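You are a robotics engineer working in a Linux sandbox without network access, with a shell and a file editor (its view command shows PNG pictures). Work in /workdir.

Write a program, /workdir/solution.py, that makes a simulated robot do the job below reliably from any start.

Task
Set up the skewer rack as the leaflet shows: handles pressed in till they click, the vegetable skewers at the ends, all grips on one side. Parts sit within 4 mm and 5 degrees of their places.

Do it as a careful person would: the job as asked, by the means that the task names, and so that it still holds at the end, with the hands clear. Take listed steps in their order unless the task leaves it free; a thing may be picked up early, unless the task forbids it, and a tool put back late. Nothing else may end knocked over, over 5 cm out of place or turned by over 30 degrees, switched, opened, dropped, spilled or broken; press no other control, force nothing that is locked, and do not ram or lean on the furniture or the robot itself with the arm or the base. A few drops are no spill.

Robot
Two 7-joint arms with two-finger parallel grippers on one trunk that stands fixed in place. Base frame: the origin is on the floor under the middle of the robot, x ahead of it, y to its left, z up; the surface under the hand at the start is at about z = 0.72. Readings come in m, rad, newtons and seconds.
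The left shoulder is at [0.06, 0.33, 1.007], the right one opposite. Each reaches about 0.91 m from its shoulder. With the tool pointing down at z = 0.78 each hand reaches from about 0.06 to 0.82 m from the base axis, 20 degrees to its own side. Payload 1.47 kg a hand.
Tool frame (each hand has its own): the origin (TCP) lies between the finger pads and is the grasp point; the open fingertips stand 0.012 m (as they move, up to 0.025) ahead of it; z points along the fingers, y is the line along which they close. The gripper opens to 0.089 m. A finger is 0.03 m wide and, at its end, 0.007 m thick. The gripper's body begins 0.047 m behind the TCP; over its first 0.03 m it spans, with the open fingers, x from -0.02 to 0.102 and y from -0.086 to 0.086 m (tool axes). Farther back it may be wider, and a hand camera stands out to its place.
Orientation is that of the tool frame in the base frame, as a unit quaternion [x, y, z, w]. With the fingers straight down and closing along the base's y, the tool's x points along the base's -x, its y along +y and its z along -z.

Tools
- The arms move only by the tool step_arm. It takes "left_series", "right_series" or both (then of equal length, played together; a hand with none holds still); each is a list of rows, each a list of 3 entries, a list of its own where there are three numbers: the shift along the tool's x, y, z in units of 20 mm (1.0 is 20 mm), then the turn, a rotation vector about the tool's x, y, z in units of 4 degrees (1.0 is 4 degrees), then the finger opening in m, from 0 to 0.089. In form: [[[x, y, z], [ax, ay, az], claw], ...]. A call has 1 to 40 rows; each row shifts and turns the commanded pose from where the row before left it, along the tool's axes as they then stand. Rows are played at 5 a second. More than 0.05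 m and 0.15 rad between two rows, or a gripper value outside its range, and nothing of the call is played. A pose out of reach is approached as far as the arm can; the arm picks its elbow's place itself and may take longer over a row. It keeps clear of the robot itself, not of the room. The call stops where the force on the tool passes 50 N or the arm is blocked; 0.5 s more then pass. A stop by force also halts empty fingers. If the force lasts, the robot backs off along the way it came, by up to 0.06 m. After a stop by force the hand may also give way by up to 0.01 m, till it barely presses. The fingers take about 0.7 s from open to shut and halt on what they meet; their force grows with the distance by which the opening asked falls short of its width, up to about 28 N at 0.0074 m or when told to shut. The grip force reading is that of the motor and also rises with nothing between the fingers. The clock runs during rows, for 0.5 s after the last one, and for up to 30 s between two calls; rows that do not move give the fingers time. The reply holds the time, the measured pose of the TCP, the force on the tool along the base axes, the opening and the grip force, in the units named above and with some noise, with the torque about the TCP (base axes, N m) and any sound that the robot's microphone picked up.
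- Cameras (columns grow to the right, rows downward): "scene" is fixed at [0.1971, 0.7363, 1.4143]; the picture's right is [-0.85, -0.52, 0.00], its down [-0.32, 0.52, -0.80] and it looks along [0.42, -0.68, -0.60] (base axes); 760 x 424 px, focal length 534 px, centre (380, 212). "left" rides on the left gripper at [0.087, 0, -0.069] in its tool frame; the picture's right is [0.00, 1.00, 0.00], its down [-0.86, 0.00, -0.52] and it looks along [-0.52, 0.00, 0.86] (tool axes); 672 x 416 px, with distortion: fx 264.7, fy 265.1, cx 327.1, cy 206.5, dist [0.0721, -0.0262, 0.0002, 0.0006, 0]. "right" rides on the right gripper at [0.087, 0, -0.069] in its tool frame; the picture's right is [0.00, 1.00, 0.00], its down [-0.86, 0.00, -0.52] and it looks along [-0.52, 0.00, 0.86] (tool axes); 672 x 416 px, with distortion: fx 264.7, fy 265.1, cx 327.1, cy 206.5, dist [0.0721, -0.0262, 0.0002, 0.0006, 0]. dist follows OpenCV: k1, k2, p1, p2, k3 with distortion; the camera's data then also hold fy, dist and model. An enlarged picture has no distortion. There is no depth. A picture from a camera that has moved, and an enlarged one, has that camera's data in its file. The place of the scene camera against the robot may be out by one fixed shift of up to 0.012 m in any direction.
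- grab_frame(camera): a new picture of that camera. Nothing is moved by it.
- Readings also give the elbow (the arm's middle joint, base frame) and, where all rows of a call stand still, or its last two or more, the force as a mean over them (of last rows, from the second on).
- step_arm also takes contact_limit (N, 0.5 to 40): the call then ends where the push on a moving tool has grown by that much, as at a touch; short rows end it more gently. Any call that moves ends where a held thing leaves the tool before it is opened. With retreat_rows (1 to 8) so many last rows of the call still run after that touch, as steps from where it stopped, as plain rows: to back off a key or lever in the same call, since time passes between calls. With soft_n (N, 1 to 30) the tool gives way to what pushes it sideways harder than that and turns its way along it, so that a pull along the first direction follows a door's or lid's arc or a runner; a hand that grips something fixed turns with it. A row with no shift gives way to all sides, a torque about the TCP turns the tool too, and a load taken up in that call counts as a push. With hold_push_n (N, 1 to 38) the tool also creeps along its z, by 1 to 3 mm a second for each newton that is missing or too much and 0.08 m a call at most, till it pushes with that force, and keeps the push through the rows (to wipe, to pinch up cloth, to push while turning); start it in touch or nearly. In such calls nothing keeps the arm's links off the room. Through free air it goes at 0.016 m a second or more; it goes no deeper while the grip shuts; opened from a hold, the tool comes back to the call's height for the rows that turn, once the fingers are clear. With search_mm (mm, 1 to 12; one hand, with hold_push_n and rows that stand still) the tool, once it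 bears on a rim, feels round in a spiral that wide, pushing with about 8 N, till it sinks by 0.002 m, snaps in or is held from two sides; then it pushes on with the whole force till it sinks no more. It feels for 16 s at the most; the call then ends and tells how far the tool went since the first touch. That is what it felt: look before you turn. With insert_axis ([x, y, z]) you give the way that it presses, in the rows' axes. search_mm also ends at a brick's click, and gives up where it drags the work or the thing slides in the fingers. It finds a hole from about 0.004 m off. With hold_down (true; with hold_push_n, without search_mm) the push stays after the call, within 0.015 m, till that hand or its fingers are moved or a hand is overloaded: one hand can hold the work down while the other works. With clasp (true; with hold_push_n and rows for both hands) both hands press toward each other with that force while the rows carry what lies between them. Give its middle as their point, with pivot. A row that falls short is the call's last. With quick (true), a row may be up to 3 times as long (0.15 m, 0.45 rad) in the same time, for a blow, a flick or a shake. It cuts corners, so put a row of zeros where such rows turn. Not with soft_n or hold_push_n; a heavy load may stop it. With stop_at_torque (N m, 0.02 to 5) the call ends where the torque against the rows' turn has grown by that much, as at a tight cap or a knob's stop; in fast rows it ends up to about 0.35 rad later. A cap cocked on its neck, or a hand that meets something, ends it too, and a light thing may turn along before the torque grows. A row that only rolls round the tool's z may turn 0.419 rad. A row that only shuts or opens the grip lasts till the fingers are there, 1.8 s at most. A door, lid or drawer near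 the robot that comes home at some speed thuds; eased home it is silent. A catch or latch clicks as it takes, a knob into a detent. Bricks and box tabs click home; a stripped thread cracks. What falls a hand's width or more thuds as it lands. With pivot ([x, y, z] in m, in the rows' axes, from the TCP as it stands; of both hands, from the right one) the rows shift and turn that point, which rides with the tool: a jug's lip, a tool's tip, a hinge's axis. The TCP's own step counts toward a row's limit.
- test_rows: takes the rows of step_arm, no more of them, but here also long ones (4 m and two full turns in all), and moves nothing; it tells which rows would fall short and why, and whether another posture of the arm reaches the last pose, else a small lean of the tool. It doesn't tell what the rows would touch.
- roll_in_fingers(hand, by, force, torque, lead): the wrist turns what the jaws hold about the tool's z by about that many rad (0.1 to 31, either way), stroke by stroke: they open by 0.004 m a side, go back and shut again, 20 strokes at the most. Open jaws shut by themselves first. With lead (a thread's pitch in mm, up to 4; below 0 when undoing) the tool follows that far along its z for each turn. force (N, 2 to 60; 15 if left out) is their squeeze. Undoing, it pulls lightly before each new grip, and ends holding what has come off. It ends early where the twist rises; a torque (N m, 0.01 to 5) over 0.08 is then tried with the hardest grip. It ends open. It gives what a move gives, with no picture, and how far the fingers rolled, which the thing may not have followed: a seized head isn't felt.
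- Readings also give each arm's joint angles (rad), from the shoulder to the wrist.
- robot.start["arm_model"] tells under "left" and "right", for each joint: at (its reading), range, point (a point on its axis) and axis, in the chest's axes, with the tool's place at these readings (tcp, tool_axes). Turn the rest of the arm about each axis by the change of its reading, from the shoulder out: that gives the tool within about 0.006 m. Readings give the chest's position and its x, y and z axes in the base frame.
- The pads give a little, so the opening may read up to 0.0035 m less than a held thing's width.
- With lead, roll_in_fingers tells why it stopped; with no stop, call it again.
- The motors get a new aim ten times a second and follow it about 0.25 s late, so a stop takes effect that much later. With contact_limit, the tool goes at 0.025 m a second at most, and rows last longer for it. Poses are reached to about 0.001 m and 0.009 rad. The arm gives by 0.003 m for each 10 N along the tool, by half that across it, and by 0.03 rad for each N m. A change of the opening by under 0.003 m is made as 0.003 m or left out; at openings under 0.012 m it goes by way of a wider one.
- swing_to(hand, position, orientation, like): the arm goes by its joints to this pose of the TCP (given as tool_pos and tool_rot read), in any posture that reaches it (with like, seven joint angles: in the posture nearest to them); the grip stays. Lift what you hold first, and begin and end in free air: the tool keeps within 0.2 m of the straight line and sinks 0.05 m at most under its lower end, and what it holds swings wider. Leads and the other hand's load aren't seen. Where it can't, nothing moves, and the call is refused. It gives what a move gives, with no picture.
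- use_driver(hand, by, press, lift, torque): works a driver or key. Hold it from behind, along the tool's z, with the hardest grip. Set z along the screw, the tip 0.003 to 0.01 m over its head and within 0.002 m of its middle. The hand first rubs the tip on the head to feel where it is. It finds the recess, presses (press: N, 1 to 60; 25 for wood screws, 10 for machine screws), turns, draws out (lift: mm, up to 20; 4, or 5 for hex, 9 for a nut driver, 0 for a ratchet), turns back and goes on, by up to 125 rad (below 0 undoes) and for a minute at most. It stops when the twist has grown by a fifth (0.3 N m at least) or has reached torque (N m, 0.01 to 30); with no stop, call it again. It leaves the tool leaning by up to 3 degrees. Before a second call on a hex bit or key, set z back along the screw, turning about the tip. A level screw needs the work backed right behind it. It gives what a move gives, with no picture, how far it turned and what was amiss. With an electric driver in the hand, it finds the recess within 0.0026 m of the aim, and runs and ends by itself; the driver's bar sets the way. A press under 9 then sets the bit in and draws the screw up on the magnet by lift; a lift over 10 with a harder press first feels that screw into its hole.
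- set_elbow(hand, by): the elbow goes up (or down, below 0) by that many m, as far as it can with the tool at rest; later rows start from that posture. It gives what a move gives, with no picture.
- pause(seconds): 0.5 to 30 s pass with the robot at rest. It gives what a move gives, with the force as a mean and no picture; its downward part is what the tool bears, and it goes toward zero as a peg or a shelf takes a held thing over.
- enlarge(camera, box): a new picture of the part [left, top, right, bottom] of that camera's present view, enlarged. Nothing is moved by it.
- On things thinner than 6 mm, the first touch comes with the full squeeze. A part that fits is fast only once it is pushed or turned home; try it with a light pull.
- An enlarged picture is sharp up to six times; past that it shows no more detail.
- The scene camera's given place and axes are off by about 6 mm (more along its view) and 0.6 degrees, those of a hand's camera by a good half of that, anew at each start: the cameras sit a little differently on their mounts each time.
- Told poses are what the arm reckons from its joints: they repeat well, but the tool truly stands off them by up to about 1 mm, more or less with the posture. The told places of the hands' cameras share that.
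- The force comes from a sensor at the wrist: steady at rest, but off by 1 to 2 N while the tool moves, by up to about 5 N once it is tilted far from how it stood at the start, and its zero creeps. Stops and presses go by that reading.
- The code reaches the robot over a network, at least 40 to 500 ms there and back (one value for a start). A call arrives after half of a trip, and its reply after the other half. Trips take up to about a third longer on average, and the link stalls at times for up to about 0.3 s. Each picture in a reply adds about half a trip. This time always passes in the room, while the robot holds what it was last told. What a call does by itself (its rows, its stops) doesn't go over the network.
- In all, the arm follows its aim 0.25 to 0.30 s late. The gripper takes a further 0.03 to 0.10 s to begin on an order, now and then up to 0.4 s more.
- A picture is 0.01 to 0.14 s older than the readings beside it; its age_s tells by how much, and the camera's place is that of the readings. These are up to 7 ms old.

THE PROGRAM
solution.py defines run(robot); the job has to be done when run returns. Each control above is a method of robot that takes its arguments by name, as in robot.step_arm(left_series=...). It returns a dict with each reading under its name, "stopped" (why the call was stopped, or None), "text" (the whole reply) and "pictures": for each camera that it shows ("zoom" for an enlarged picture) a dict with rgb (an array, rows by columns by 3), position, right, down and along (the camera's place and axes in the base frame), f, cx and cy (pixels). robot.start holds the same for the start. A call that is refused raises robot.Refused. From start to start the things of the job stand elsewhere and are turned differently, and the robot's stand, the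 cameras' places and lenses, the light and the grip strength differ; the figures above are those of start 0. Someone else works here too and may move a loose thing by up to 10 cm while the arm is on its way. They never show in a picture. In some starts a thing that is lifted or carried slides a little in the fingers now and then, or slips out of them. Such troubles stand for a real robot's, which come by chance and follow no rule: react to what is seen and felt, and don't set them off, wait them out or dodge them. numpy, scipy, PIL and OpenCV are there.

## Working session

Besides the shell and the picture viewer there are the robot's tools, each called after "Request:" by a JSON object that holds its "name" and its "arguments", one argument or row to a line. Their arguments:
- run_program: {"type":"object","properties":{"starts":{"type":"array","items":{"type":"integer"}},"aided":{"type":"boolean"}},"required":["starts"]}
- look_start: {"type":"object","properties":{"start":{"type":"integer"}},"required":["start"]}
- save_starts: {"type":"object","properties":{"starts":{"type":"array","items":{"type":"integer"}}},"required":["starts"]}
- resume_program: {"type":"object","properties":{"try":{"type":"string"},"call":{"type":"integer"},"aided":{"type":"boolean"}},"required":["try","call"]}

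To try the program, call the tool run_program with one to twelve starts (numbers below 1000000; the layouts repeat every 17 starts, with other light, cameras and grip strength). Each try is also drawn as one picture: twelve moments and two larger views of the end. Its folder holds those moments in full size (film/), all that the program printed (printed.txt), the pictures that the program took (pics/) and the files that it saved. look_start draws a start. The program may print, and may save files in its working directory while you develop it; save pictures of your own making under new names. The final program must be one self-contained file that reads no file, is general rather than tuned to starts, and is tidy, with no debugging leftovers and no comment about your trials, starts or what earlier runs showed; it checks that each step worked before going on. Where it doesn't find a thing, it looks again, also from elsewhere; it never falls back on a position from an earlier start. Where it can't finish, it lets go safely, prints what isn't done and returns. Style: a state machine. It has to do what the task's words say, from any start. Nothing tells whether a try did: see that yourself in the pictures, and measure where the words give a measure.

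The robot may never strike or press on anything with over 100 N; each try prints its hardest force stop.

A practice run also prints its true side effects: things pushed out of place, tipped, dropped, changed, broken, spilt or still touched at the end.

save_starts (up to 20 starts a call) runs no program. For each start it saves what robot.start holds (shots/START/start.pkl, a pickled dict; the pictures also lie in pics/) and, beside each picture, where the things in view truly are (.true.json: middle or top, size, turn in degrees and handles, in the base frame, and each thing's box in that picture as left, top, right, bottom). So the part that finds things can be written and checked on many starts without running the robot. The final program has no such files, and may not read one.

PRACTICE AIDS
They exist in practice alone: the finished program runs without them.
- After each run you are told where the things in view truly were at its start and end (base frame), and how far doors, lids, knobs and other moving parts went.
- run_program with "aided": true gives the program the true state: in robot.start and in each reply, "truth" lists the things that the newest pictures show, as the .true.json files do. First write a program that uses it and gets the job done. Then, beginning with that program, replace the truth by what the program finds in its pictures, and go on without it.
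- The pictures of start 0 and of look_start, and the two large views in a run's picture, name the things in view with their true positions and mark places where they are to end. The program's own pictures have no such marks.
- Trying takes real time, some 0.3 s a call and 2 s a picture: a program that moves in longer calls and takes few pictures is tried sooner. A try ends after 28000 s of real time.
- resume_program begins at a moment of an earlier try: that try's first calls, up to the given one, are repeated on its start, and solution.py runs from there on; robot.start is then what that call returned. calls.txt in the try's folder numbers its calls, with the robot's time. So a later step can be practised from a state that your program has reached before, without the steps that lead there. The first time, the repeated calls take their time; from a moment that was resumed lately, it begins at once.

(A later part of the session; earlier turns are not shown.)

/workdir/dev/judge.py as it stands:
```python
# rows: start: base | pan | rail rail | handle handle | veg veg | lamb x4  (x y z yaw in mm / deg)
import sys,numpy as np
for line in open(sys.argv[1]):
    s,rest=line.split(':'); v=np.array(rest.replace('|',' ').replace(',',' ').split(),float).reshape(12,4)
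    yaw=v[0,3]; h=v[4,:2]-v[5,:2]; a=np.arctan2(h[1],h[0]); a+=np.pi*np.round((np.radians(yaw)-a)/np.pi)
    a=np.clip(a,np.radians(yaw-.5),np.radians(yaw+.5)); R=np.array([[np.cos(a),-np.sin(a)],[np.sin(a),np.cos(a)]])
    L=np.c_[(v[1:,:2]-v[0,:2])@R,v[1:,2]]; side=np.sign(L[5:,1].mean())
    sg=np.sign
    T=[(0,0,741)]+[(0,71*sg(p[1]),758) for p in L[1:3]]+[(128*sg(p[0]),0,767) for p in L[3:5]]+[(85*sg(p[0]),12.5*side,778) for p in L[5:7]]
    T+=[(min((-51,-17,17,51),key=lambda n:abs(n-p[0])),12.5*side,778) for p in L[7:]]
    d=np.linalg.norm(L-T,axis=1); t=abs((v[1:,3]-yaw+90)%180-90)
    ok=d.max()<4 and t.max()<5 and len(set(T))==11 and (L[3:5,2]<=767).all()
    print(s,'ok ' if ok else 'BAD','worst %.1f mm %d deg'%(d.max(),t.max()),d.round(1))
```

Request:
{"name": "run_program", "arguments": {
  "starts": [212,213,214,215,216,217,218,219,220,221,222,223]
}}

```text
start 212: the program ran to its end; ended at 648 s after 355 calls; force stops 0; side effects: none; picture: runs/034_start212/film.png
truly, at the start (base frame, m): skewer rack base middle [0.585, 0.06, 0.731], turned 27.0 degrees; drip pan middle [0.715, 0.331, 0.733], turned -83.0 degrees; notched rail middle [0.536, 0.356, 0.756], turned -77.0 degrees; notched rail middle [0.59, 0.369, 0.756], turned -77.0 degrees; vegetable skewer middle [0.633, -0.169, 0.737], turned -92.0 degrees; lamb skewer middle [0.635, -0.128, 0.737], turned -94.0 degrees; lamb skewer middle [0.631, -0.21, 0.737], turned -93.0 degrees; lamb skewer middle [0.624, -0.333, 0.737], turned -94.0 degrees; lamb skewer middle [0.628, -0.251, 0.737], turned -92.0 degrees; vegetable skewer middle [0.626, -0.292, 0.737], turned -93.0 degrees; rack handle middle [0.466, 0.402, 0.765], turned 13.0 degrees; rack handle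 middle [0.493, 0.285, 0.765], turned 13.0 degrees; skewer platter middle [0.632, -0.23, 0.725], turned -93.0 degrees; rail holder middle [0.534, 0.356, 0.73], turned -77.0 degrees
truly, at the end (base frame, m): skewer rack base middle [0.585, 0.06, 0.731], turned 27.0 degrees; drip pan middle [0.584, 0.061, 0.741], turned -153.0 degrees; notched rail middle [0.618, -0.003, 0.758], turned -152.0 degrees; notched rail middle [0.552, 0.123, 0.758], turned -153.0 degrees; vegetable skewer middle [0.668, 0.087, 0.778], turned 27.0 degrees; lamb skewer middle [0.636, 0.072, 0.778], turned 27.0 degrees; lamb skewer middle [0.607, 0.057, 0.778], turned 28.0 degrees; lamb skewer middle [0.547, 0.026, 0.778], turned 27.0 degrees; lamb skewer middle [0.577, 0.041, 0.778], turned 27.0 degrees; vegetable skewer middle [0.516, 0.01, 0.778], turned 28.0 degrees; rack handle middle [0.471, 0.001, 0.767], turned 27.0 degrees; rack handle middle [0.698, 0.119, 0.767], turned 27.0 degrees; rail holder middle [0.534, 0.356, 0.73], turned -77.0 degrees; skewer platter middle [0.632, -0.23, 0.725], turned -93.0 degrees; press lid middle [0.55, 0.56, 0.737], turned -90.0 degrees; press spindle middle [0.66, 0.57, 0.772], turned -90.0 degrees
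The skewer rack is set up.

start 213: the program ran to its end; ended at 710 s after 372 calls; force stops 0; side effects: none; picture: runs/034_start213/film.png
truly, at the start (base frame, m): skewer rack base middle [0.67, -0.017, 0.731], turned 91.0 degrees; drip pan middle [0.874, 0.315, 0.733], turned -154.0 degrees; notched rail middle [0.549, 0.282, 0.756], turned -69.0 degrees; notched rail middle [0.6, 0.302, 0.756], turned -69.0 degrees; vegetable skewer middle [0.703, -0.309, 0.737], turned -90.0 degrees; lamb skewer middle [0.704, -0.267, 0.737], turned -92.0 degrees; lamb skewer middle [0.702, -0.349, 0.737], turned -91.0 degrees; lamb skewer middle [0.699, -0.472, 0.737], turned -92.0 degrees; lamb skewer middle [0.701, -0.391, 0.737], turned -90.0 degrees; vegetable skewer middle [0.7, -0.431, 0.737], turned -91.0 degrees; rack handle middle [0.473, 0.316, 0.765], turned 21.0 degrees; rack handle middle [0.517, 0.205, 0.765], turned 21.0 degrees; rail holder middle [0.547, 0.281, 0.73], turned -69.0 degrees; press lid middle [0.6, 0.46, 0.737], turned -90.0 degrees; skewer platter middle [0.705, -0.37, 0.725], turned -91.0 degrees
truly, at the end (base frame, m): skewer rack base middle [0.633, -0.006, 0.731], turned 91.0 degrees; drip pan middle [0.634, -0.005, 0.741], turned 91.0 degrees; notched rail middle [0.704, -0.005, 0.758], turned -89.0 degrees; notched rail middle [0.562, -0.007, 0.758], turned -89.0 degrees; vegetable skewer middle [0.618, 0.078, 0.778], turned -89.0 degrees; lamb skewer middle [0.618, 0.044, 0.778], turned -89.0 degrees; lamb skewer middle [0.619, 0.01, 0.778], turned -89.0 degrees; lamb skewer middle [0.619, -0.058, 0.778], turned -89.0 degrees; lamb skewer middle [0.62, -0.023, 0.778], turned -89.0 degrees; vegetable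 skewer middle [0.62, -0.092, 0.778], turned -89.0 degrees; rack handle middle [0.631, 0.122, 0.767], turned 91.0 degrees; rack handle middle [0.634, -0.134, 0.767], turned 91.0 degrees; rail holder middle [0.547, 0.281, 0.73], turned -69.0 degrees; press lid middle [0.6, 0.46, 0.737], turned -90.0 degrees; press spindle middle [0.71, 0.47, 0.772], turned -90.0 degrees; skewer platter middle [0.705, -0.37, 0.725], turned -91.0 degrees
The skewer rack is set up.

start 214: the program ran to its end; ended at 713 s after 349 calls; force stops 0; side effects: none; picture: runs/034_start214/film.png
truly, at the start (base frame, m): skewer rack base middle [0.524, 0.035, 0.731], turned 0.0 degrees; drip pan middle [0.801, 0.237, 0.733], turned -92.0 degrees; notched rail middle [0.595, 0.273, 0.756], turned -84.0 degrees; notched rail middle [0.65, 0.278, 0.756], turned -84.0 degrees; vegetable skewer middle [0.627, -0.172, 0.737], turned -91.0 degrees; lamb skewer middle [0.628, -0.13, 0.737], turned -93.0 degrees; lamb skewer middle [0.625, -0.213, 0.737], turned -91.0 degrees; lamb skewer middle [0.621, -0.335, 0.737], turned -92.0 degrees; lamb skewer middle [0.624, -0.254, 0.737], turned -91.0 degrees; vegetable skewer middle [0.623, -0.294, 0.737], turned -92.0 degrees; rack handle middle [0.531, 0.327, 0.765], turned 6.0 degrees; rack handle middle [0.543, 0.208, 0.765], turned 6.0 degrees; rail holder middle [0.593, 0.273, 0.73], turned -84.0 degrees; skewer platter middle [0.628, -0.233, 0.725], turned -92.0 degrees; press lid middle [0.6, 0.51, 0.737], turned -90.0 degrees; press spindle middle [0.71, 0.52, 0.772], turned -90.0 degrees
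truly, at the end (base frame, m): skewer rack base middle [0.524, 0.035, 0.731], turned 0.0 degrees; drip pan middle [0.525, 0.037, 0.741], turned 180.0 degrees; notched rail middle [0.524, -0.036, 0.758], turned 180.0 degrees; notched rail middle [0.525, 0.106, 0.758], turned 180.0 degrees; vegetable skewer middle [0.609, 0.022, 0.778], turned 0.0 degrees; lamb skewer middle [0.576, 0.022, 0.778], turned 0.0 degrees; lamb skewer middle [0.542, 0.021, 0.778], turned 0.0 degrees; lamb skewer middle [0.474, 0.022, 0.778], turned 0.0 degrees; lamb skewer middle [0.508, 0.022, 0.778], turned 0.0 degrees; vegetable skewer middle [0.439, 0.022, 0.778], turned 0.0 degrees; rack handle middle [0.396, 0.036, 0.767], turned 0.0 degrees; rack handle middle [0.652, 0.035, 0.767], turned 0.0 degrees; rail holder middle [0.592, 0.273, 0.73], turned -84.0 degrees; skewer platter middle [0.628, -0.233, 0.725], turned -92.0 degrees; press lid middle [0.6, 0.51, 0.737], turned -90.0 degrees; press spindle middle [0.71, 0.52, 0.772], turned -90.0 degrees
The skewer rack is set up.

start 215: the program ran to its end; ended at 688 s after 377 calls; force stops 0; side effects: none; picture: runs/034_start215/film.png
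truly, at the start (base frame, m): skewer rack base middle [0.704, 0.076, 0.731], turned 170.0 degrees; drip pan middle [0.799, 0.349, 0.733], turned -54.0 degrees; notched rail middle [0.533, 0.346, 0.756], turned -108.0 degrees; notched rail middle [0.585, 0.329, 0.756], turned -108.0 degrees; vegetable skewer middle [0.658, -0.158, 0.737], turned -102.0 degrees; lamb skewer middle [0.667, -0.118, 0.737], turned -104.0 degrees; lamb skewer middle [0.649, -0.198, 0.737], turned -102.0 degrees; lamb skewer middle [0.622, -0.318, 0.737], turned -103.0 degrees; lamb skewer middle [0.64, -0.238, 0.737], turned -102.0 degrees; vegetable skewer middle [0.631, -0.278, 0.737], turned -103.0 degrees; rack handle middle [0.496, 0.421, 0.765], turned -18.0 degrees; rack handle middle [0.459, 0.307, 0.765], turned -18.0 degrees; skewer platter middle [0.647, -0.218, 0.725], turned -103.0 degrees; rail holder middle [0.531, 0.346, 0.73], turned -108.0 degrees
truly, at the end (base frame, m): skewer rack base middle [0.667, 0.082, 0.731], turned 170.0 degrees; drip pan middle [0.668, 0.081, 0.741], turned -10.0 degrees; notched rail middle [0.68, 0.152, 0.758], turned 170.0 degrees; notched rail middle [0.655, 0.01, 0.758], turned 170.0 degrees; vegetable skewer middle [0.75, 0.055, 0.778], turned -9.0 degrees; lamb skewer middle [0.717, 0.061, 0.778], turned -10.0 degrees; lamb skewer middle [0.683, 0.067, 0.778], turned -10.0 degrees; lamb skewer middle [0.616, 0.079, 0.778], turned -10.0 degrees; lamb skewer middle [0.649, 0.072, 0.778], turned -9.0 degrees; vegetable skewer middle [0.583, 0.084, 0.778], turned -10.0 degrees; rack handle middle [0.541, 0.104, 0.767], turned -10.0 degrees; rack handle middle [0.793, 0.06, 0.767], turned 170.0 degrees; rail holder middle [0.531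, 0.346, 0.73], turned -108.0 degrees; skewer platter middle [0.647, -0.218, 0.725], turned -103.0 degrees; press lid middle [0.65, 0.56, 0.737], turned -90.0 degrees; press spindle middle [0.76, 0.57, 0.772], turned -90.0 degrees
The skewer rack is set up.

start 216: the program ran to its end; ended at 609 s after 345 calls; force stops 0; side effects: none; picture: runs/034_start216/film.png
truly, at the start (base frame, m): skewer rack base middle [0.588, 0.051, 0.731], turned -174.0 degrees; drip pan middle [0.73, 0.301, 0.733], turned -86.0 degrees; notched rail middle [0.52, 0.308, 0.756], turned -69.0 degrees; notched rail middle [0.571, 0.328, 0.756], turned -69.0 degrees; vegetable skewer middle [0.652, -0.159, 0.737], turned -86.0 degrees; lamb skewer middle [0.65, -0.118, 0.737], turned -88.0 degrees; lamb skewer middle [0.654, -0.2, 0.737], turned -87.0 degrees; lamb skewer middle [0.659, -0.323, 0.737], turned -88.0 degrees; lamb skewer middle [0.655, -0.241, 0.737], turned -86.0 degrees; vegetable skewer middle [0.657, -0.282, 0.737], turned -87.0 degrees; rack handle middle [0.444, 0.343, 0.765], turned 21.0 degrees; rack handle middle [0.488, 0.232, 0.765], turned 21.0 degrees; rail holder middle [0.518, 0.308, 0.73], turned -69.0 degrees; skewer platter middle [0.657, -0.22, 0.725], turned -87.0 degrees
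truly, at the end (base frame, m): skewer rack base middle [0.588, 0.051, 0.731], turned -174.0 degrees; drip pan middle [0.588, 0.052, 0.741], turned -174.0 degrees; notched rail middle [0.595, -0.019, 0.758], turned -174.0 degrees; notched rail middle [0.58, 0.122, 0.758], turned -174.0 degrees; vegetable skewer middle [0.673, 0.047, 0.778], turned 6.0 degrees; lamb skewer middle [0.639, 0.043, 0.778], turned 6.0 degrees; lamb skewer middle [0.606, 0.04, 0.778], turned 6.0 degrees; lamb skewer middle [0.538, 0.034, 0.778], turned 6.0 degrees; lamb skewer middle [0.572, 0.036, 0.778], turned 6.0 degrees; vegetable skewer middle [0.505, 0.029, 0.778], turned 6.0 degrees; rack handle middle [0.46, 0.038, 0.767], turned 6.0 degrees; rack handle middle [0.715, 0.065, 0.767], turned 6.0 degrees; rail holder middle [0.519, 0.308, 0.73], turned -69.0 degrees; press lid middle [0.55, 0.51, 0.737], turned -90.0 degrees; press spindle middle [0.66, 0.52, 0.772], turned -90.0 degrees; skewer platter middle [0.657, -0.22, 0.725], turned -87.0 degrees
The skewer rack is set up.

start 217: the program ran to its end; ended at 770 s after 400 calls; force stops 0; side effects: none; picture: runs/034_start217/film.png
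truly, at the start (base frame, m): skewer rack base middle [0.519, 0.074, 0.731], turned 41.0 degrees; drip pan middle [0.881, 0.415, 0.733], turned 16.0 degrees; notched rail middle [0.643, 0.392, 0.756], turned -98.0 degrees; notched rail middle [0.697, 0.384, 0.756], turned -98.0 degrees; vegetable skewer middle [0.684, -0.187, 0.737], turned -79.0 degrees; lamb skewer middle [0.676, -0.146, 0.737], turned -81.0 degrees; lamb skewer middle [0.691, -0.227, 0.737], turned -79.0 degrees; lamb skewer middle [0.713, -0.348, 0.737], turned -80.0 degrees; lamb skewer middle [0.698, -0.267, 0.737], turned -79.0 degrees; vegetable skewer middle [0.705, -0.308, 0.737], turned -80.0 degrees; rack handle middle [0.594, 0.46, 0.765], turned -8.0 degrees; rack handle middle [0.577, 0.341, 0.765], turned -8.0 degrees; skewer platter middle [0.698, -0.247, 0.725], turned -80.0 degrees; rail holder middle [0.641, 0.392, 0.73], turned -98.0 degrees; press lid middle [0.6, 0.56, 0.737], turned -90.0 degrees
truly, at the end (base frame, m): skewer rack base middle [0.519, 0.074, 0.731], turned 41.0 degrees; drip pan middle [0.518, 0.075, 0.741], turned 41.0 degrees; notched rail middle [0.566, 0.018, 0.758], turned -139.0 degrees; notched rail middle [0.473, 0.128, 0.758], turned -139.0 degrees; vegetable skewer middle [0.593, 0.119, 0.778], turned 41.0 degrees; lamb skewer middle [0.567, 0.095, 0.778], turned 40.0 degrees; lamb skewer middle [0.54, 0.075, 0.778], turned 41.0 degrees; lamb skewer middle [0.489, 0.03, 0.778], turned 41.0 degrees; lamb skewer middle [0.514, 0.052, 0.778], turned 40.0 degrees; vegetable skewer middle [0.463, 0.008, 0.778], turned 41.0 degrees; rack handle middle [0.422, -0.01, 0.767], turned -139.0 degrees; rack handle middle [0.616, 0.157, 0.767], turned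 41.0 degrees; rail holder middle [0.64, 0.393, 0.73], turned -98.0 degrees; skewer platter middle [0.698, -0.247, 0.725], turned -80.0 degrees; press lid middle [0.6, 0.56, 0.737], turned -90.0 degrees; press spindle middle [0.71, 0.57, 0.772], turned -90.0 degrees
let_go: the right arm fell short of [0.624 0.027 0.906]
recover: the right arm fell short of [0.624 0.024 0.941]
recover: the right arm fell short of [0.626 0.021 0.973]
carry: the right arm fell short of [0.648 0.05  0.928]
The skewer rack is set up.

start 218: the program ran to its end; ended at 658 s after 366 calls; force stops 0; side effects: none; picture: runs/034_start218/film.png
truly, at the start (base frame, m): skewer rack base middle [0.653, 0.072, 0.731], turned 11.0 degrees; drip pan middle [0.883, 0.417, 0.733], turned 136.0 degrees; notched rail middle [0.482, 0.395, 0.756], turned -69.0 degrees; notched rail middle [0.533, 0.415, 0.756], turned -69.0 degrees; vegetable skewer middle [0.672, -0.139, 0.737], turned -86.0 degrees; lamb skewer middle [0.67, -0.098, 0.737], turned -88.0 degrees; lamb skewer middle [0.674, -0.18, 0.737], turned -87.0 degrees; lamb skewer middle [0.679, -0.302, 0.737], turned -88.0 degrees; lamb skewer middle [0.676, -0.221, 0.737], turned -86.0 degrees; vegetable skewer middle [0.677, -0.262, 0.737], turned -87.0 degrees; rack handle middle [0.406, 0.43, 0.765], turned 21.0 degrees; rack handle middle [0.45, 0.318, 0.765], turned 21.0 degrees; rail holder middle [0.48, 0.394, 0.73], turned -69.0 degrees; skewer platter middle [0.678, -0.2, 0.725], turned -87.0 degrees; press lid middle [0.6, 0.61, 0.737], turned -90.0 degrees; press spindle middle [0.71, 0.62, 0.772], turned -90.0 degrees
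truly, at the end (base frame, m): skewer rack base middle [0.631, 0.076, 0.731], turned 11.0 degrees; drip pan middle [0.63, 0.074, 0.741], turned -170.0 degrees; notched rail middle [0.644, 0.006, 0.758], turned -170.0 degrees; notched rail middle [0.618, 0.147, 0.758], turned -169.0 degrees; vegetable skewer middle [0.718, 0.079, 0.778], turned 10.0 degrees; lamb skewer middle [0.684, 0.072, 0.778], turned 11.0 degrees; lamb skewer middle [0.651, 0.066, 0.778], turned 10.0 degrees; lamb skewer middle [0.583, 0.054, 0.778], turned 11.0 degrees; lamb skewer middle [0.617, 0.061, 0.778], turned 11.0 degrees; vegetable skewer middle [0.551, 0.047, 0.778], turned 11.0 degrees; rack handle middle [0.505, 0.053, 0.767], turned 11.0 degrees; rack handle middle [0.757, 0.1, 0.767], turned 10.0 degrees; rail holder middle [0.478, 0.394, 0.73], turned -69.0 degrees; skewer platter middle [0.678, -0.2, 0.725], turned -87.0 degrees; press lid middle [0.6, 0.61, 0.737], turned -90.0 degrees; press spindle middle [0.71, 0.62, 0.772], turned -90.0 degrees
The skewer rack is set up.

start 219: the program ran to its end; ended at 649 s after 388 calls; force stops 0; side effects: none; picture: runs/034_start219/film.png
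truly, at the start (base frame, m): skewer rack base middle [0.678, 0.085, 0.731], turned 173.0 degrees; drip pan middle [0.755, 0.347, 0.733], turned -79.0 degrees; notched rail middle [0.549, 0.362, 0.756], turned -68.0 degrees; notched rail middle [0.6, 0.383, 0.756], turned -68.0 degrees; vegetable skewer middle [0.681, -0.139, 0.737], turned -94.0 degrees; lamb skewer middle [0.685, -0.098, 0.737], turned -96.0 degrees; lamb skewer middle [0.678, -0.18, 0.737], turned -95.0 degrees; lamb skewer middle [0.667, -0.302, 0.737], turned -96.0 degrees; lamb skewer middle [0.674, -0.221, 0.737], turned -94.0 degrees; vegetable skewer middle [0.67, -0.262, 0.737], turned -95.0 degrees; rack handle middle [0.473, 0.396, 0.765], turned 22.0 degrees; rack handle middle [0.518, 0.285, 0.765], turned 22.0 degrees; skewer platter middle [0.679, -0.201, 0.725], turned -95.0 degrees; rail holder middle [0.547, 0.362, 0.73], turned -68.0 degrees; press lid middle [0.6, 0.56, 0.737], turned -90.0 degrees
truly, at the end (base frame, m): skewer rack base middle [0.64, 0.091, 0.731], turned 173.0 degrees; drip pan middle [0.642, 0.093, 0.741], turned 173.0 degrees; notched rail middle [0.631, 0.021, 0.758], turned 173.0 degrees; notched rail middle [0.649, 0.162, 0.758], turned -7.0 degrees; vegetable skewer middle [0.723, 0.069, 0.778], turned -7.0 degrees; lamb skewer middle [0.589, 0.086, 0.778], turned -7.0 degrees; lamb skewer middle [0.69, 0.072, 0.778], turned -7.0 degrees; lamb skewer middle [0.655, 0.077, 0.778], turned -7.0 degrees; lamb skewer middle [0.621, 0.08, 0.778], turned -7.0 degrees; vegetable skewer middle [0.554, 0.089, 0.778], turned -7.0 degrees; rack handle middle [0.513, 0.107, 0.767], turned -7.0 degrees; rack handle middle [0.767, 0.076, 0.767], turned -7.0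 degrees; rail holder middle [0.546, 0.361, 0.73], turned -68.0 degrees; skewer platter middle [0.679, -0.201, 0.725], turned -95.0 degrees; press lid middle [0.6, 0.56, 0.737], turned -90.0 degrees; press spindle middle [0.71, 0.57, 0.772], turned -90.0 degrees
The skewer rack is set up.

start 220: the program ran to its end; ended at 627 s after 358 calls; force stops 0; side effects: none; picture: runs/034_start220/film.png
truly, at the start (base frame, m): skewer rack base middle [0.591, 0.023, 0.731], turned 168.0 degrees; drip pan middle [0.782, 0.296, 0.733], turned -77.0 degrees; notched rail middle [0.585, 0.318, 0.756], turned -105.0 degrees; notched rail middle [0.638, 0.304, 0.756], turned -105.0 degrees; vegetable skewer middle [0.659, -0.224, 0.737], turned -64.0 degrees; lamb skewer middle [0.642, -0.186, 0.737], turned -66.0 degrees; lamb skewer middle [0.677, -0.261, 0.737], turned -64.0 degrees; lamb skewer middle [0.729, -0.372, 0.737], turned -65.0 degrees; lamb skewer middle [0.694, -0.298, 0.737], turned -64.0 degrees; vegetable skewer middle [0.712, -0.335, 0.737], turned -65.0 degrees; rack handle middle [0.545, 0.391, 0.765], turned -15.0 degrees; rack handle middle [0.513, 0.276, 0.765], turned -15.0 degrees; rail holder middle [0.583, 0.319, 0.73], turned -105.0 degrees
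truly, at the end (base frame, m): skewer rack base middle [0.591, 0.023, 0.731], turned 168.0 degrees; drip pan middle [0.591, 0.023, 0.741], turned 168.0 degrees; notched rail middle [0.605, 0.092, 0.758], turned 168.0 degrees; notched rail middle [0.576, -0.047, 0.758], turned 168.0 degrees; vegetable skewer middle [0.672, -0.008, 0.778], turned -12.0 degrees; lamb skewer middle [0.638, 0.0, 0.778], turned -11.0 degrees; lamb skewer middle [0.605, 0.006, 0.778], turned -12.0 degrees; lamb skewer middle [0.538, 0.021, 0.778], turned -12.0 degrees; lamb skewer middle [0.571, 0.013, 0.778], turned -12.0 degrees; vegetable skewer middle [0.504, 0.028, 0.778], turned -12.0 degrees; rack handle middle [0.465, 0.049, 0.767], turned -11.0 degrees; rack handle middle [0.716, -0.004, 0.767], turned -12.0 degrees; rail holder middle [0.582, 0.319, 0.73], turned -105.0 degrees; skewer platter middle [0.688, -0.278, 0.725], turned -65.0 degrees; press lid middle [0.6, 0.51, 0.737], turned -90.0 degrees; press spindle middle [0.71, 0.52, 0.772], turned -90.0 degrees
The skewer rack is set up.

start 221: the program ran to its end; ended at 799 s after 363 calls; force stops 0; side effects: none; picture: runs/034_start221/film.png
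truly, at the start (base frame, m): skewer rack base middle [0.687, 0.015, 0.731], turned -76.0 degrees; drip pan middle [0.749, 0.352, 0.733], turned -87.0 degrees; notched rail middle [0.565, 0.329, 0.756], turned -84.0 degrees; notched rail middle [0.62, 0.335, 0.756], turned -84.0 degrees; vegetable skewer middle [0.566, -0.238, 0.737], turned -93.0 degrees; lamb skewer middle [0.569, -0.196, 0.737], turned -95.0 degrees; lamb skewer middle [0.563, -0.278, 0.737], turned -94.0 degrees; lamb skewer middle [0.553, -0.401, 0.737], turned -95.0 degrees; lamb skewer middle [0.56, -0.319, 0.737], turned -93.0 degrees; vegetable skewer middle [0.556, -0.36, 0.737], turned -94.0 degrees; rack handle middle [0.501, 0.382, 0.765], turned 6.0 degrees; rack handle middle [0.514, 0.263, 0.765], turned 6.0 degrees; skewer platter middle [0.564, -0.299, 0.725], turned -94.0 degrees; rail holder middle [0.563, 0.329, 0.73], turned -84.0 degrees
truly, at the end (base frame, m): skewer rack base middle [0.653, 0.024, 0.731], turned -76.0 degrees; drip pan middle [0.653, 0.024, 0.741], turned -75.0 degrees; notched rail middle [0.582, 0.007, 0.758], turned -76.0 degrees; notched rail middle [0.722, 0.04, 0.758], turned -76.0 degrees; vegetable skewer middle [0.621, 0.104, 0.778], turned -77.0 degrees; lamb skewer middle [0.629, 0.071, 0.778], turned -77.0 degrees; lamb skewer middle [0.637, 0.037, 0.778], turned -77.0 degrees; lamb skewer middle [0.652, -0.029, 0.778], turned -77.0 degrees; lamb skewer middle [0.644, 0.005, 0.778], turned -77.0 degrees; vegetable skewer middle [0.661, -0.063, 0.778], turned -77.0 degrees; rack handle middle [0.623, 0.148, 0.767], turned -76.0 degrees; rack handle middle [0.683, -0.101, 0.767], turned -77.0 degrees; rail holder middle [0.563, 0.329,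 0.73], turned -83.0 degrees; skewer platter middle [0.564, -0.299, 0.725], turned -94.0 degrees; press lid middle [0.55, 0.51, 0.737], turned -90.0 degrees; press spindle middle [0.66, 0.52, 0.772], turned -90.0 degrees
The skewer rack is set up.

start 222: the program ran to its end; ended at 603 s after 354 calls; force stops 0; side effects: none; picture: runs/034_start222/film.png
truly, at the start (base frame, m): skewer rack base middle [0.502, -0.018, 0.731], turned -155.0 degrees; drip pan middle [0.856, 0.258, 0.733], turned 6.0 degrees; notched rail middle [0.499, 0.264, 0.756], turned -86.0 degrees; notched rail middle [0.554, 0.268, 0.756], turned -86.0 degrees; vegetable skewer middle [0.556, -0.285, 0.737], turned -81.0 degrees; lamb skewer middle [0.55, -0.244, 0.737], turned -83.0 degrees; lamb skewer middle [0.561, -0.326, 0.737], turned -82.0 degrees; lamb skewer middle [0.577, -0.447, 0.737], turned -83.0 degrees; lamb skewer middle [0.566, -0.367, 0.737], turned -81.0 degrees; vegetable skewer middle [0.572, -0.407, 0.737], turned -82.0 degrees; rack handle middle [0.437, 0.321, 0.765], turned 4.0 degrees; rack handle middle [0.445, 0.201, 0.765], turned 4.0 degrees; rail holder middle [0.497, 0.264, 0.73], turned -86.0 degrees; skewer platter middle [0.567, -0.346, 0.725], turned -82.0 degrees
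truly, at the end (base frame, m): skewer rack base middle [0.502, -0.018, 0.731], turned -155.0 degrees; drip pan middle [0.501, -0.016, 0.741], turned 25.0 degrees; notched rail middle [0.533, -0.083, 0.758], turned -155.0 degrees; notched rail middle [0.473, 0.047, 0.758], turned -155.0 degrees; vegetable skewer middle [0.586, 0.007, 0.778], turned 25.0 degrees; lamb skewer middle [0.555, -0.007, 0.778], turned 25.0 degrees; lamb skewer middle [0.524, -0.022, 0.778], turned 25.0 degrees; lamb skewer middle [0.462, -0.05, 0.778], turned 25.0 degrees; lamb skewer middle [0.493, -0.036, 0.778], turned 25.0 degrees; vegetable skewer middle [0.432, -0.065, 0.778], turned 25.0 degrees; rack handle middle [0.386, -0.071, 0.767], turned 24.0 degrees; rack handle middle [0.619, 0.036, 0.767], turned 25.0 degrees; skewer platter middle [0.567, -0.346, 0.725], turned -82.0 degrees; rail holder middle [0.496, 0.264, 0.73], turned -86.0 degrees; press spindle middle [0.66, 0.47, 0.772], turned -90.0 degrees; press lid middle [0.55, 0.46, 0.737], turned -90.0 degrees
The skewer rack is set up.

start 223: the program ran to its end; ended at 629 s after 365 calls; force stops 0; side effects: none; picture: runs/034_start223/film.png
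truly, at the start (base frame, m): skewer rack base middle [0.555, 0.016, 0.731], turned 149.0 degrees; drip pan middle [0.683, 0.325, 0.733], turned -80.0 degrees; notched rail middle [0.48, 0.301, 0.756], turned -91.0 degrees; notched rail middle [0.535, 0.3, 0.756], turned -91.0 degrees; vegetable skewer middle [0.647, -0.254, 0.737], turned -87.0 degrees; lamb skewer middle [0.646, -0.213, 0.737], turned -89.0 degrees; lamb skewer middle [0.649, -0.295, 0.737], turned -87.0 degrees; lamb skewer middle [0.654, -0.418, 0.737], turned -88.0 degrees; lamb skewer middle [0.65, -0.336, 0.737], turned -87.0 degrees; vegetable skewer middle [0.652, -0.377, 0.737], turned -88.0 degrees; rack handle middle [0.423, 0.362, 0.765], turned -1.0 degrees; rack handle middle [0.42, 0.243, 0.765], turned -1.0 degrees; rail holder middle [0.478, 0.301, 0.73], turned -91.0 degrees; skewer rack leaflet middle [0.932, 0.027, 0.838], turned -87.0 degrees; press spindle middle [0.66, 0.52, 0.772], turned -90.0 degrees; skewer platter middle [0.653, -0.315, 0.725], turned -88.0 degrees
truly, at the end (base frame, m): skewer rack base middle [0.555, 0.016, 0.731], turned 149.0 degrees; drip pan middle [0.555, 0.015, 0.741], turned -31.0 degrees; notched rail middle [0.591, 0.075, 0.758], turned -31.0 degrees; notched rail middle [0.518, -0.046, 0.758], turned 149.0 degrees; vegetable skewer middle [0.621, -0.039, 0.778], turned -30.0 degrees; lamb skewer middle [0.592, -0.022, 0.778], turned -31.0 degrees; lamb skewer middle [0.563, -0.004, 0.778], turned -30.0 degrees; lamb skewer middle [0.504, 0.031, 0.778], turned -31.0 degrees; lamb skewer middle [0.533, 0.013, 0.778], turned -30.0 degrees; vegetable skewer middle [0.475, 0.049, 0.778], turned -31.0 degrees; rack handle middle [0.445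, 0.081, 0.767], turned -31.0 degrees; rack handle middle [0.665, -0.049, 0.767], turned -31.0 degrees; rail holder middle [0.476, 0.301, 0.73], turned -91.0 degrees; skewer platter middle [0.653, -0.315, 0.725], turned -88.0 degrees; press lid middle [0.55, 0.51, 0.737], turned -90.0 degrees; press spindle middle [0.66, 0.52, 0.772], turned -90.0 degrees
The skewer rack is set up.
```

```bash
cd /workdir && cat > dev/end034.txt <<'E'
212: 585 60 731 27|584 61 741 -153|618 -3 758 -152,552 123 758 -153|471 1 767 27,698 119 767 27|668 87 778 27,516 10 778 28|636 72 778 27,607 57 778 28,547 26 778 27,577 41 778 27
213: 633 -6 731 91|634 -5 741 91|704 -5 758 -89,562 -7 758 -89|631 122 767 91,634 -134 767 91|618 78 778 -89,620 -92 778 -89|618 44 778 -89,619 10 778 -89,619 -58 778 -89,620 -23 778 -89
214: 524 35 731 0|525 37 741 180|524 -36 758 180,525 106 758 180|396 36 767 0,652 35 767 0|609 22 778 0,439 22 778 0|576 22 778 0,542 21 778 0,474 22 778 0,508 22 778 0
215: 667 82 731 170|668 81 741 -10|680 152 758 170,655 10 758 170|541 104 767 -10,793 60 767 170|750 55 778 -9,583 84 778 -10|717 61 778 -10,683 67 778 -10,616 79 778 -10,649 72 778 -9
216: 588 51 731 -174|588 52 741 -174|595 -19 758 -174,580 122 758 -174|460 38 767 6,715 65 767 6|673 47 778 6,505 29 778 6|639 43 778 6,606 40 778 6,538 34 778 6,572 36 778 6
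217: 519 74 731 41|518 75 741 41|566 18 758 -139,473 128 758 -139|422 -10 767 -139,616 157 767 41|593 119 778 41,463 8 778 41|567 95 778 40,540 75 778 41,489 30 778 41,514 52 778 40
218: 631 76 731 11|630 74 741 -170|644 6 758 -170,618 147 758 -169|505 53 767 11,757 100 767 10|718 79 778 10,551 47 778 11|684 72 778 11,651 66 778 10,583 54 778 11,617 61 778 11
219: 640 91 731 173|642 93 741 173|631 21 758 173,649 162 758 -7|513 107 767 -7,767 76 767 -7|723 69 778 -7,554 89 778 -7|589 86 778 -7,690 72 778 -7,655 77 778 -7,621 80 778 -7
220: 591 23 731 168|591 23 741 168|605 92 758 168,576 -47 758 168|465 49 767 -11,716 -4 767 -12|672 -8 778 -12,504 28 778 -12|638 0 778 -11,605 6 778 -12,538 21 778 -12,571 13 778 -12
221: 653 24 731 -76|653 24 741 -75|582 7 758 -76,722 40 758 -76|623 148 767 -76,683 -101 767 -77|621 104 778 -77,661 -63 778 -77|629 71 778 -77,637 37 778 -77,652 -29 778 -77,644 5 778 -77
222: 502 -18 731 -155|501 -16 741 25|533 -83 758 -155,473 47 758 -155|386 -71 767 24,619 36 767 25|586 7 778 25,432 -65 778 25|555 -7 778 25,524 -22 778 25,462 -50 778 25,493 -36 778 25
223: 555 16 731 149|555 15 741 -31|591 75 758 -31,518 -46 758 149|445 81 767 -31,665 -49 767 -31|621 -39 778 -30,475 49 778 -31|592 -22 778 -31,563 -4 778 -30,504 31 778 -31,533 13 778 -30
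E
python dev/judge.py dev/end034.txt; ls runs/034_start217; cat runs/034_start217/printed.txt; cat src/b_arm.py
```

```text
212 ok  worst 2.1 mm 1 deg [1.4 0.3 0.3 0.4 0.6 2.1 0.7 0.4 1.2 1.6 1.3]
213 ok  worst 2.3 mm 0 deg [1.4 0.2 0.2 0.5 0.5 1.7 1.7 2.1 1.6 2.3 0.7]
214 ok  worst 2.2 mm 0 deg [2.2 0.3 0.7 0.5 0.5 0.2 0.8 1.1 1.8 1.3 1.2]
215 ok  worst 2.1 mm 1 deg [1.4 0.8 2.1 0.1 0.1 1.4 1.9 1.9 1.4 1.5 1.1]
216 ok  worst 1.4 mm 0 deg [1.  0.8 0.7 0.9 0.6 1.  0.7 1.4 0.4 1.  0.9]
217 ok  worst 3.0 mm 1 deg [1.4 2.3 0.4 0.5 0.5 1.7 1.1 3.  0.6 1.3 1.5]
218 ok  worst 2.2 mm 1 deg [2.2 0.2 1.2 0.5 0.6 1.2 1.7 1.2 1.3 0.4 0.6]
219 ok  worst 2.8 mm 0 deg [2.8 0.6 0.7 0.5 0.5 0.7 0.2 1.7 1.  0.6 0.9]
220 ok  worst 1.5 mm 1 deg [0.  0.8 0.6 0.9 0.6 1.3 1.3 0.4 1.3 0.6 1.5]
221 ok  worst 2.0 mm 1 deg [0.  2.  0.6 0.4 0.6 0.3 1.5 0.4 0.6 0.9 0.9]
222 ok  worst 2.2 mm 1 deg [2.2 1.5 0.8 0.5 0.9 1.8 2.  1.8 1.4 1.3 1.3]
223 ok  worst 2.1 mm 1 deg [1.  2.1 1.2 0.2 0.2 1.3 0.7 1.4 0.7 0.8 1.3]
calls.txt
film
film.png
pics
printed.txt
solution.py
let_go: the right arm fell short of [0.624 0.027 0.906]
recover: the right arm fell short of [0.624 0.024 0.941]
recover: the right arm fell short of [0.626 0.021 0.973]
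carry: the right arm fell short of [0.648 0.05  0.928]
The skewer rack is set up.
# ----------------------------------------------------------------------------------------- arms

POINTING_DOWN = np.diag([-1.0, 1.0, -1.0])
WIDE_OPEN = 0.089
FINGERTIP = 0.025        # ahead of the TCP
PAD_HALF_WIDTH = 0.015
WRIST_BEHIND = 0.2467    # the wrist lies this far behind the TCP ...
WRIST_ASIDE = 0.076      # ... and this far toward the shoulder
UPPER_ARM, FOREARM = 0.2975, 0.351
FULL_STRETCH = 0.638     # from shoulder to wrist
LEAST_BEND = 0.3         # a straighter wrist may flip over and jam
WRIST_TURN = 148 * DEG   # either way from the middle of its range
CLEAR_HEIGHT = TABLE + 0.108
HAND_OUTLINE = np.array([[0, 0.03, 0.025], [0, -0.03, 0.025], [0.11, 0, -0.05], [0.11, 0, -0.11], [0, 0.08, -0.06],
                         [0, -0.08, -0.06], [-0.05, 0, -0.12], [-0.05, 0, -0.25], [0.05, 0, -0.25]])


def lean_and_yaw(frame):
    """Splits a tool's orientation into a lean from the vertical and a turn about it."""
    axis = np.cross(-UP, frame[:3, 2])
    lean = unit(axis) * np.arctan2(length(axis), -frame[2, 2])
    return lean, heading(Rotation.from_rotvec(-lean).as_matrix() @ frame[:3, :3] @ POINTING_DOWN)


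def tool_pose(position, lean, yaw):
    result = step(np.r_[position, lean]) @ pose(yaw=yaw)
    result[:3, :3] = result[:3, :3] @ POINTING_DOWN
    return result


class Arm:
    """One arm: its latest readings, what it can reach, and its moves."""

    def __init__(self, robot, side):
        self.robot, self.side = robot, side
        self.sign = 1 if side == "left" else -1
        self.shoulder = np.array([0.06, 0.33 * self.sign, 1.007])
        self.read(robot.start)
        self.opening = min(self.width, WIDE_OPEN)
        self.clicked = False
        self.cargo = []      # points around what it holds, in the tool's frame
        self.other = None

    def read(self, reply):
        self.pose = np.eye(4)
        self.pose[:3, :3] = Rotation.from_quat(reply[f"{self.side}_tool_rot"]).as_matrix()
        self.pose[:3, 3] = reply[f"{self.side}_tool_pos"]
        self.width = reply[f"{self.side}_width"]
        self.force = np.array(reply.get(f"{self.side}_mean force", reply[f"{self.side}_wrist_force"]))
        bend, self.wrist_angle = reply[f"{self.side}_joint angles"][5:]
        self.flipped = bend < 0
        self.elbow = np.array(reply[f"{self.side}_elbow"])

    def bearing(self, frame):
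        """The direction from the shoulder to the wrist, seen from above."""
        span = frame[:3, 3] - WRIST_BEHIND * frame[:3, 2] - self.shoulder
        return np.arctan2(span[1], span[0])

    def span(self, frame):
        """The vector from the shoulder to the wrist."""
        axis = frame[:3, 2]
        span = frame[:3, 3] - WRIST_BEHIND * axis - self.shoulder
        return span - WRIST_ASIDE * unit(span - axis * (span @ axis))

    def stretch(self, frame):
        return length(self.span(frame))

    def bend(self, frame):
        """How far the tool points down from the line of the forearm, with the elbow up."""
        stretch, ahead, axis = self.stretch(frame), unit(self.span(frame)), frame[:3, 2]
        slope = np.arccos(min(1.0, (stretch ** 2 + FOREARM ** 2 - UPPER_ARM ** 2) / (2 * stretch * FOREARM)))
        return np.arctan2(axis @ unit(ahead * ahead[2] - UP), axis @ ahead) - slope

    def twist(self, frame):
        """How far the last joint stands from the middle of its range."""
        return near_angle(lean_and_yaw(frame)[1] - self.bearing(frame) - np.pi)

    def strain(self, frame):
        """Nothing for a comfortable pose, 1 at a limit of the arm and endless beyond."""
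        stretch = self.stretch(frame)
        if not 0.22 < stretch < FULL_STRETCH:
            return np.inf
        margins = np.array([(FULL_STRETCH - stretch) / 0.04, (WRIST_TURN - abs(self.twist(frame))) / 0.6,
                            (self.bend(frame) - LEAST_BEND) / 0.35])
        return np.sum(np.maximum(1 - margins, 0) ** 2) if margins.min() > 0 else np.inf

    def path(self, goals, stride, swing=0.14):
        """The poses that lead through the goals, turning the way that the wrist allows."""
        poses = [self.pose]
        lean, yaw = lean_and_yaw(self.pose)
        yaw = near_angle(yaw, self.bearing(self.pose) + np.pi + self.sign * self.wrist_angle)
        for goal in goals:
            goal_lean, goal_yaw = lean_and_yaw(goal)
            slight = abs(near_angle(goal_yaw - yaw)) < 20 * DEG
            goal_yaw = near_angle(goal_yaw, yaw if slight else self.bearing(goal) + np.pi)
            start = np.r_[poses[-1][:3, 3], lean, yaw]
            change = np.r_[goal[:3, 3], goal_lean, goal_yaw] - start
            count = int(np.ceil(max(length(change[:3]) / stride, (length(change[3:6]) + abs(change[6])) / swing, 1)))
            shares = np.r_[0.4, np.ones(count - 1), 0.6] if count > 2 else np.ones(count)
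            for done in np.cumsum(shares) / shares.sum():
                point = start + change * done
                poses.append(tool_pose(point[:3], point[3:6], point[6]))
            lean, yaw = goal_lean, goal_yaw
        return poses

    def rows(self, goals, stride, swing=0.14):
        moves = [between(*pair) for pair in itertools.pairwise(self.path(goals, stride, swing))]
        return [[(move[:3] / 0.02).tolist(), (move[3:] / (4 * DEG)).tolist(), self.opening] for move in moves]

    def route(self, goal):
        """The goals that take the hand and its cargo over everything on the table."""
        outline = np.vstack([HAND_OUTLINE, *self.cargo])
        droop = max(frame[2, 3] - apply(frame, outline)[:, 2].min() for frame in self.path([goal], 0.2, 0.3))
        height = CLEAR_HEIGHT + droop
        above = [raised(frame, height - frame[2, 3]) for frame in (self.pose, goal) if frame[2, 3] < height - 0.004]
        return above + [goal]

    def still(self, count):
        return [[[0.0] * 3, [0.0] * 3, self.opening]] * count

    def play(self, rows, **options):
        """Plays the rows and returns why they were stopped, or None."""
        for first in range(0, len(rows), 40):
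            reply = self.robot.step_arm(**{f"{self.side}_series": rows[first:first + 40]}, **options)
            self.read(reply)
            self.other.read(reply)
            self.clicked |= any(word in str(reply.get("heard", "")) for word in ("snap", "click"))
            if reply["stopped"]:
                return reply["stopped"]
        return None

    def can_go(self, *goals):
        """Asks the robot whether the arm gets through the goals."""
        rows = self.rows(goals, stride=0.25, swing=0.6)
        try:
            return "every row is in reach" in self.robot.test_rows(**{f"{self.side}_series": rows[:40]})["text"]
        except self.robot.Refused:
            return False

    def go(self, *goals, stride=0.04, slack=0.012):
        """Moves through free air and comes to rest."""
        for remaining in (goals, goals[-1:]):
            stopped = self.play(self.rows(remaining, stride) + self.still(1))
            if stopped:
                raise Setback(f"the {self.side} arm stopped: {stopped}")
            if length(self.pose[:3, 3] - goals[-1][:3, 3]) < slack:
                return
        raise Setback(f"the {self.side} arm fell short of {goals[-1][:3, 3].round(3)}")

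    def travel(self, goal, **options):
        self.go(*self.route(goal), **options)

    def rise(self, height):
        """Backs out slowly along the fingers and goes up, drawing in as far as the reach needs."""
        clear, goal = self.pose @ pose(z=-0.03), raised(self.pose, height)
        while self.stretch(goal) > FULL_STRETCH - 0.01:
            goal = shifted(goal, 0.005 * unit((self.shoulder - goal[:3, 3]) * (1, 1, 0)))
        self.go(clear, stride=0.008, slack=0.04)
        self.go(goal, slack=0.04)

    def swing(self, goal):
        """Goes up and then, by its joints, to a pose, in a posture like the one that it started in."""
        self.play(self.rows([raised(self.pose, max(0.0, CLEAR_HEIGHT + 0.1 - self.pose[2, 3]))], 0.04))
        self.read(self.robot.swing_to(hand=self.side, position=goal[:3, 3].tolist(),
                                      orientation=Rotation.from_matrix(goal[:3, :3]).as_quat().tolist(),
                                      like=[float(angle) for angle in self.robot.start[f"{self.side}_joint angles"]]))

    def raise_elbow(self):
        """Takes the elbow up if it has swung in toward the other arm."""
        if self.sign * self.elbow[1] < 0.25:
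            with contextlib.suppress(self.robot.Refused):
                self.read(self.robot.set_elbow(hand=self.side, by=0.2))

    def settle(self, goal, points):
        """Trims the pose till the points, which ride with the tool, are right above where they should be."""
        for _ in range(3):
            if np.linalg.norm((apply(self.pose, points) - apply(goal, points))[:, :2], axis=1).max() < 0.0007:
                return
            self.go(self.pose @ step(0.7 * between(self.pose, goal)))

    def feel(self, goal, limit=3.0, stride=0.005):
        """Moves slowly and tells whether something was touched on the way."""
        return self.play(self.rows([goal], stride), contact_limit=limit) is not None

    def nudge(self, offset, stride=0.004):
        """Shifts the arm's aim, whatever is in the way, and waits for a steady reading of the force."""
        stopped = self.play(self.rows([shifted(self.pose, offset)], stride) + self.still(2))
        if stopped:
            raise Setback(f"the {self.side} arm stopped: {stopped}")

    def grip(self, opening):
        self.opening = opening
        self.play(self.still(1))
```

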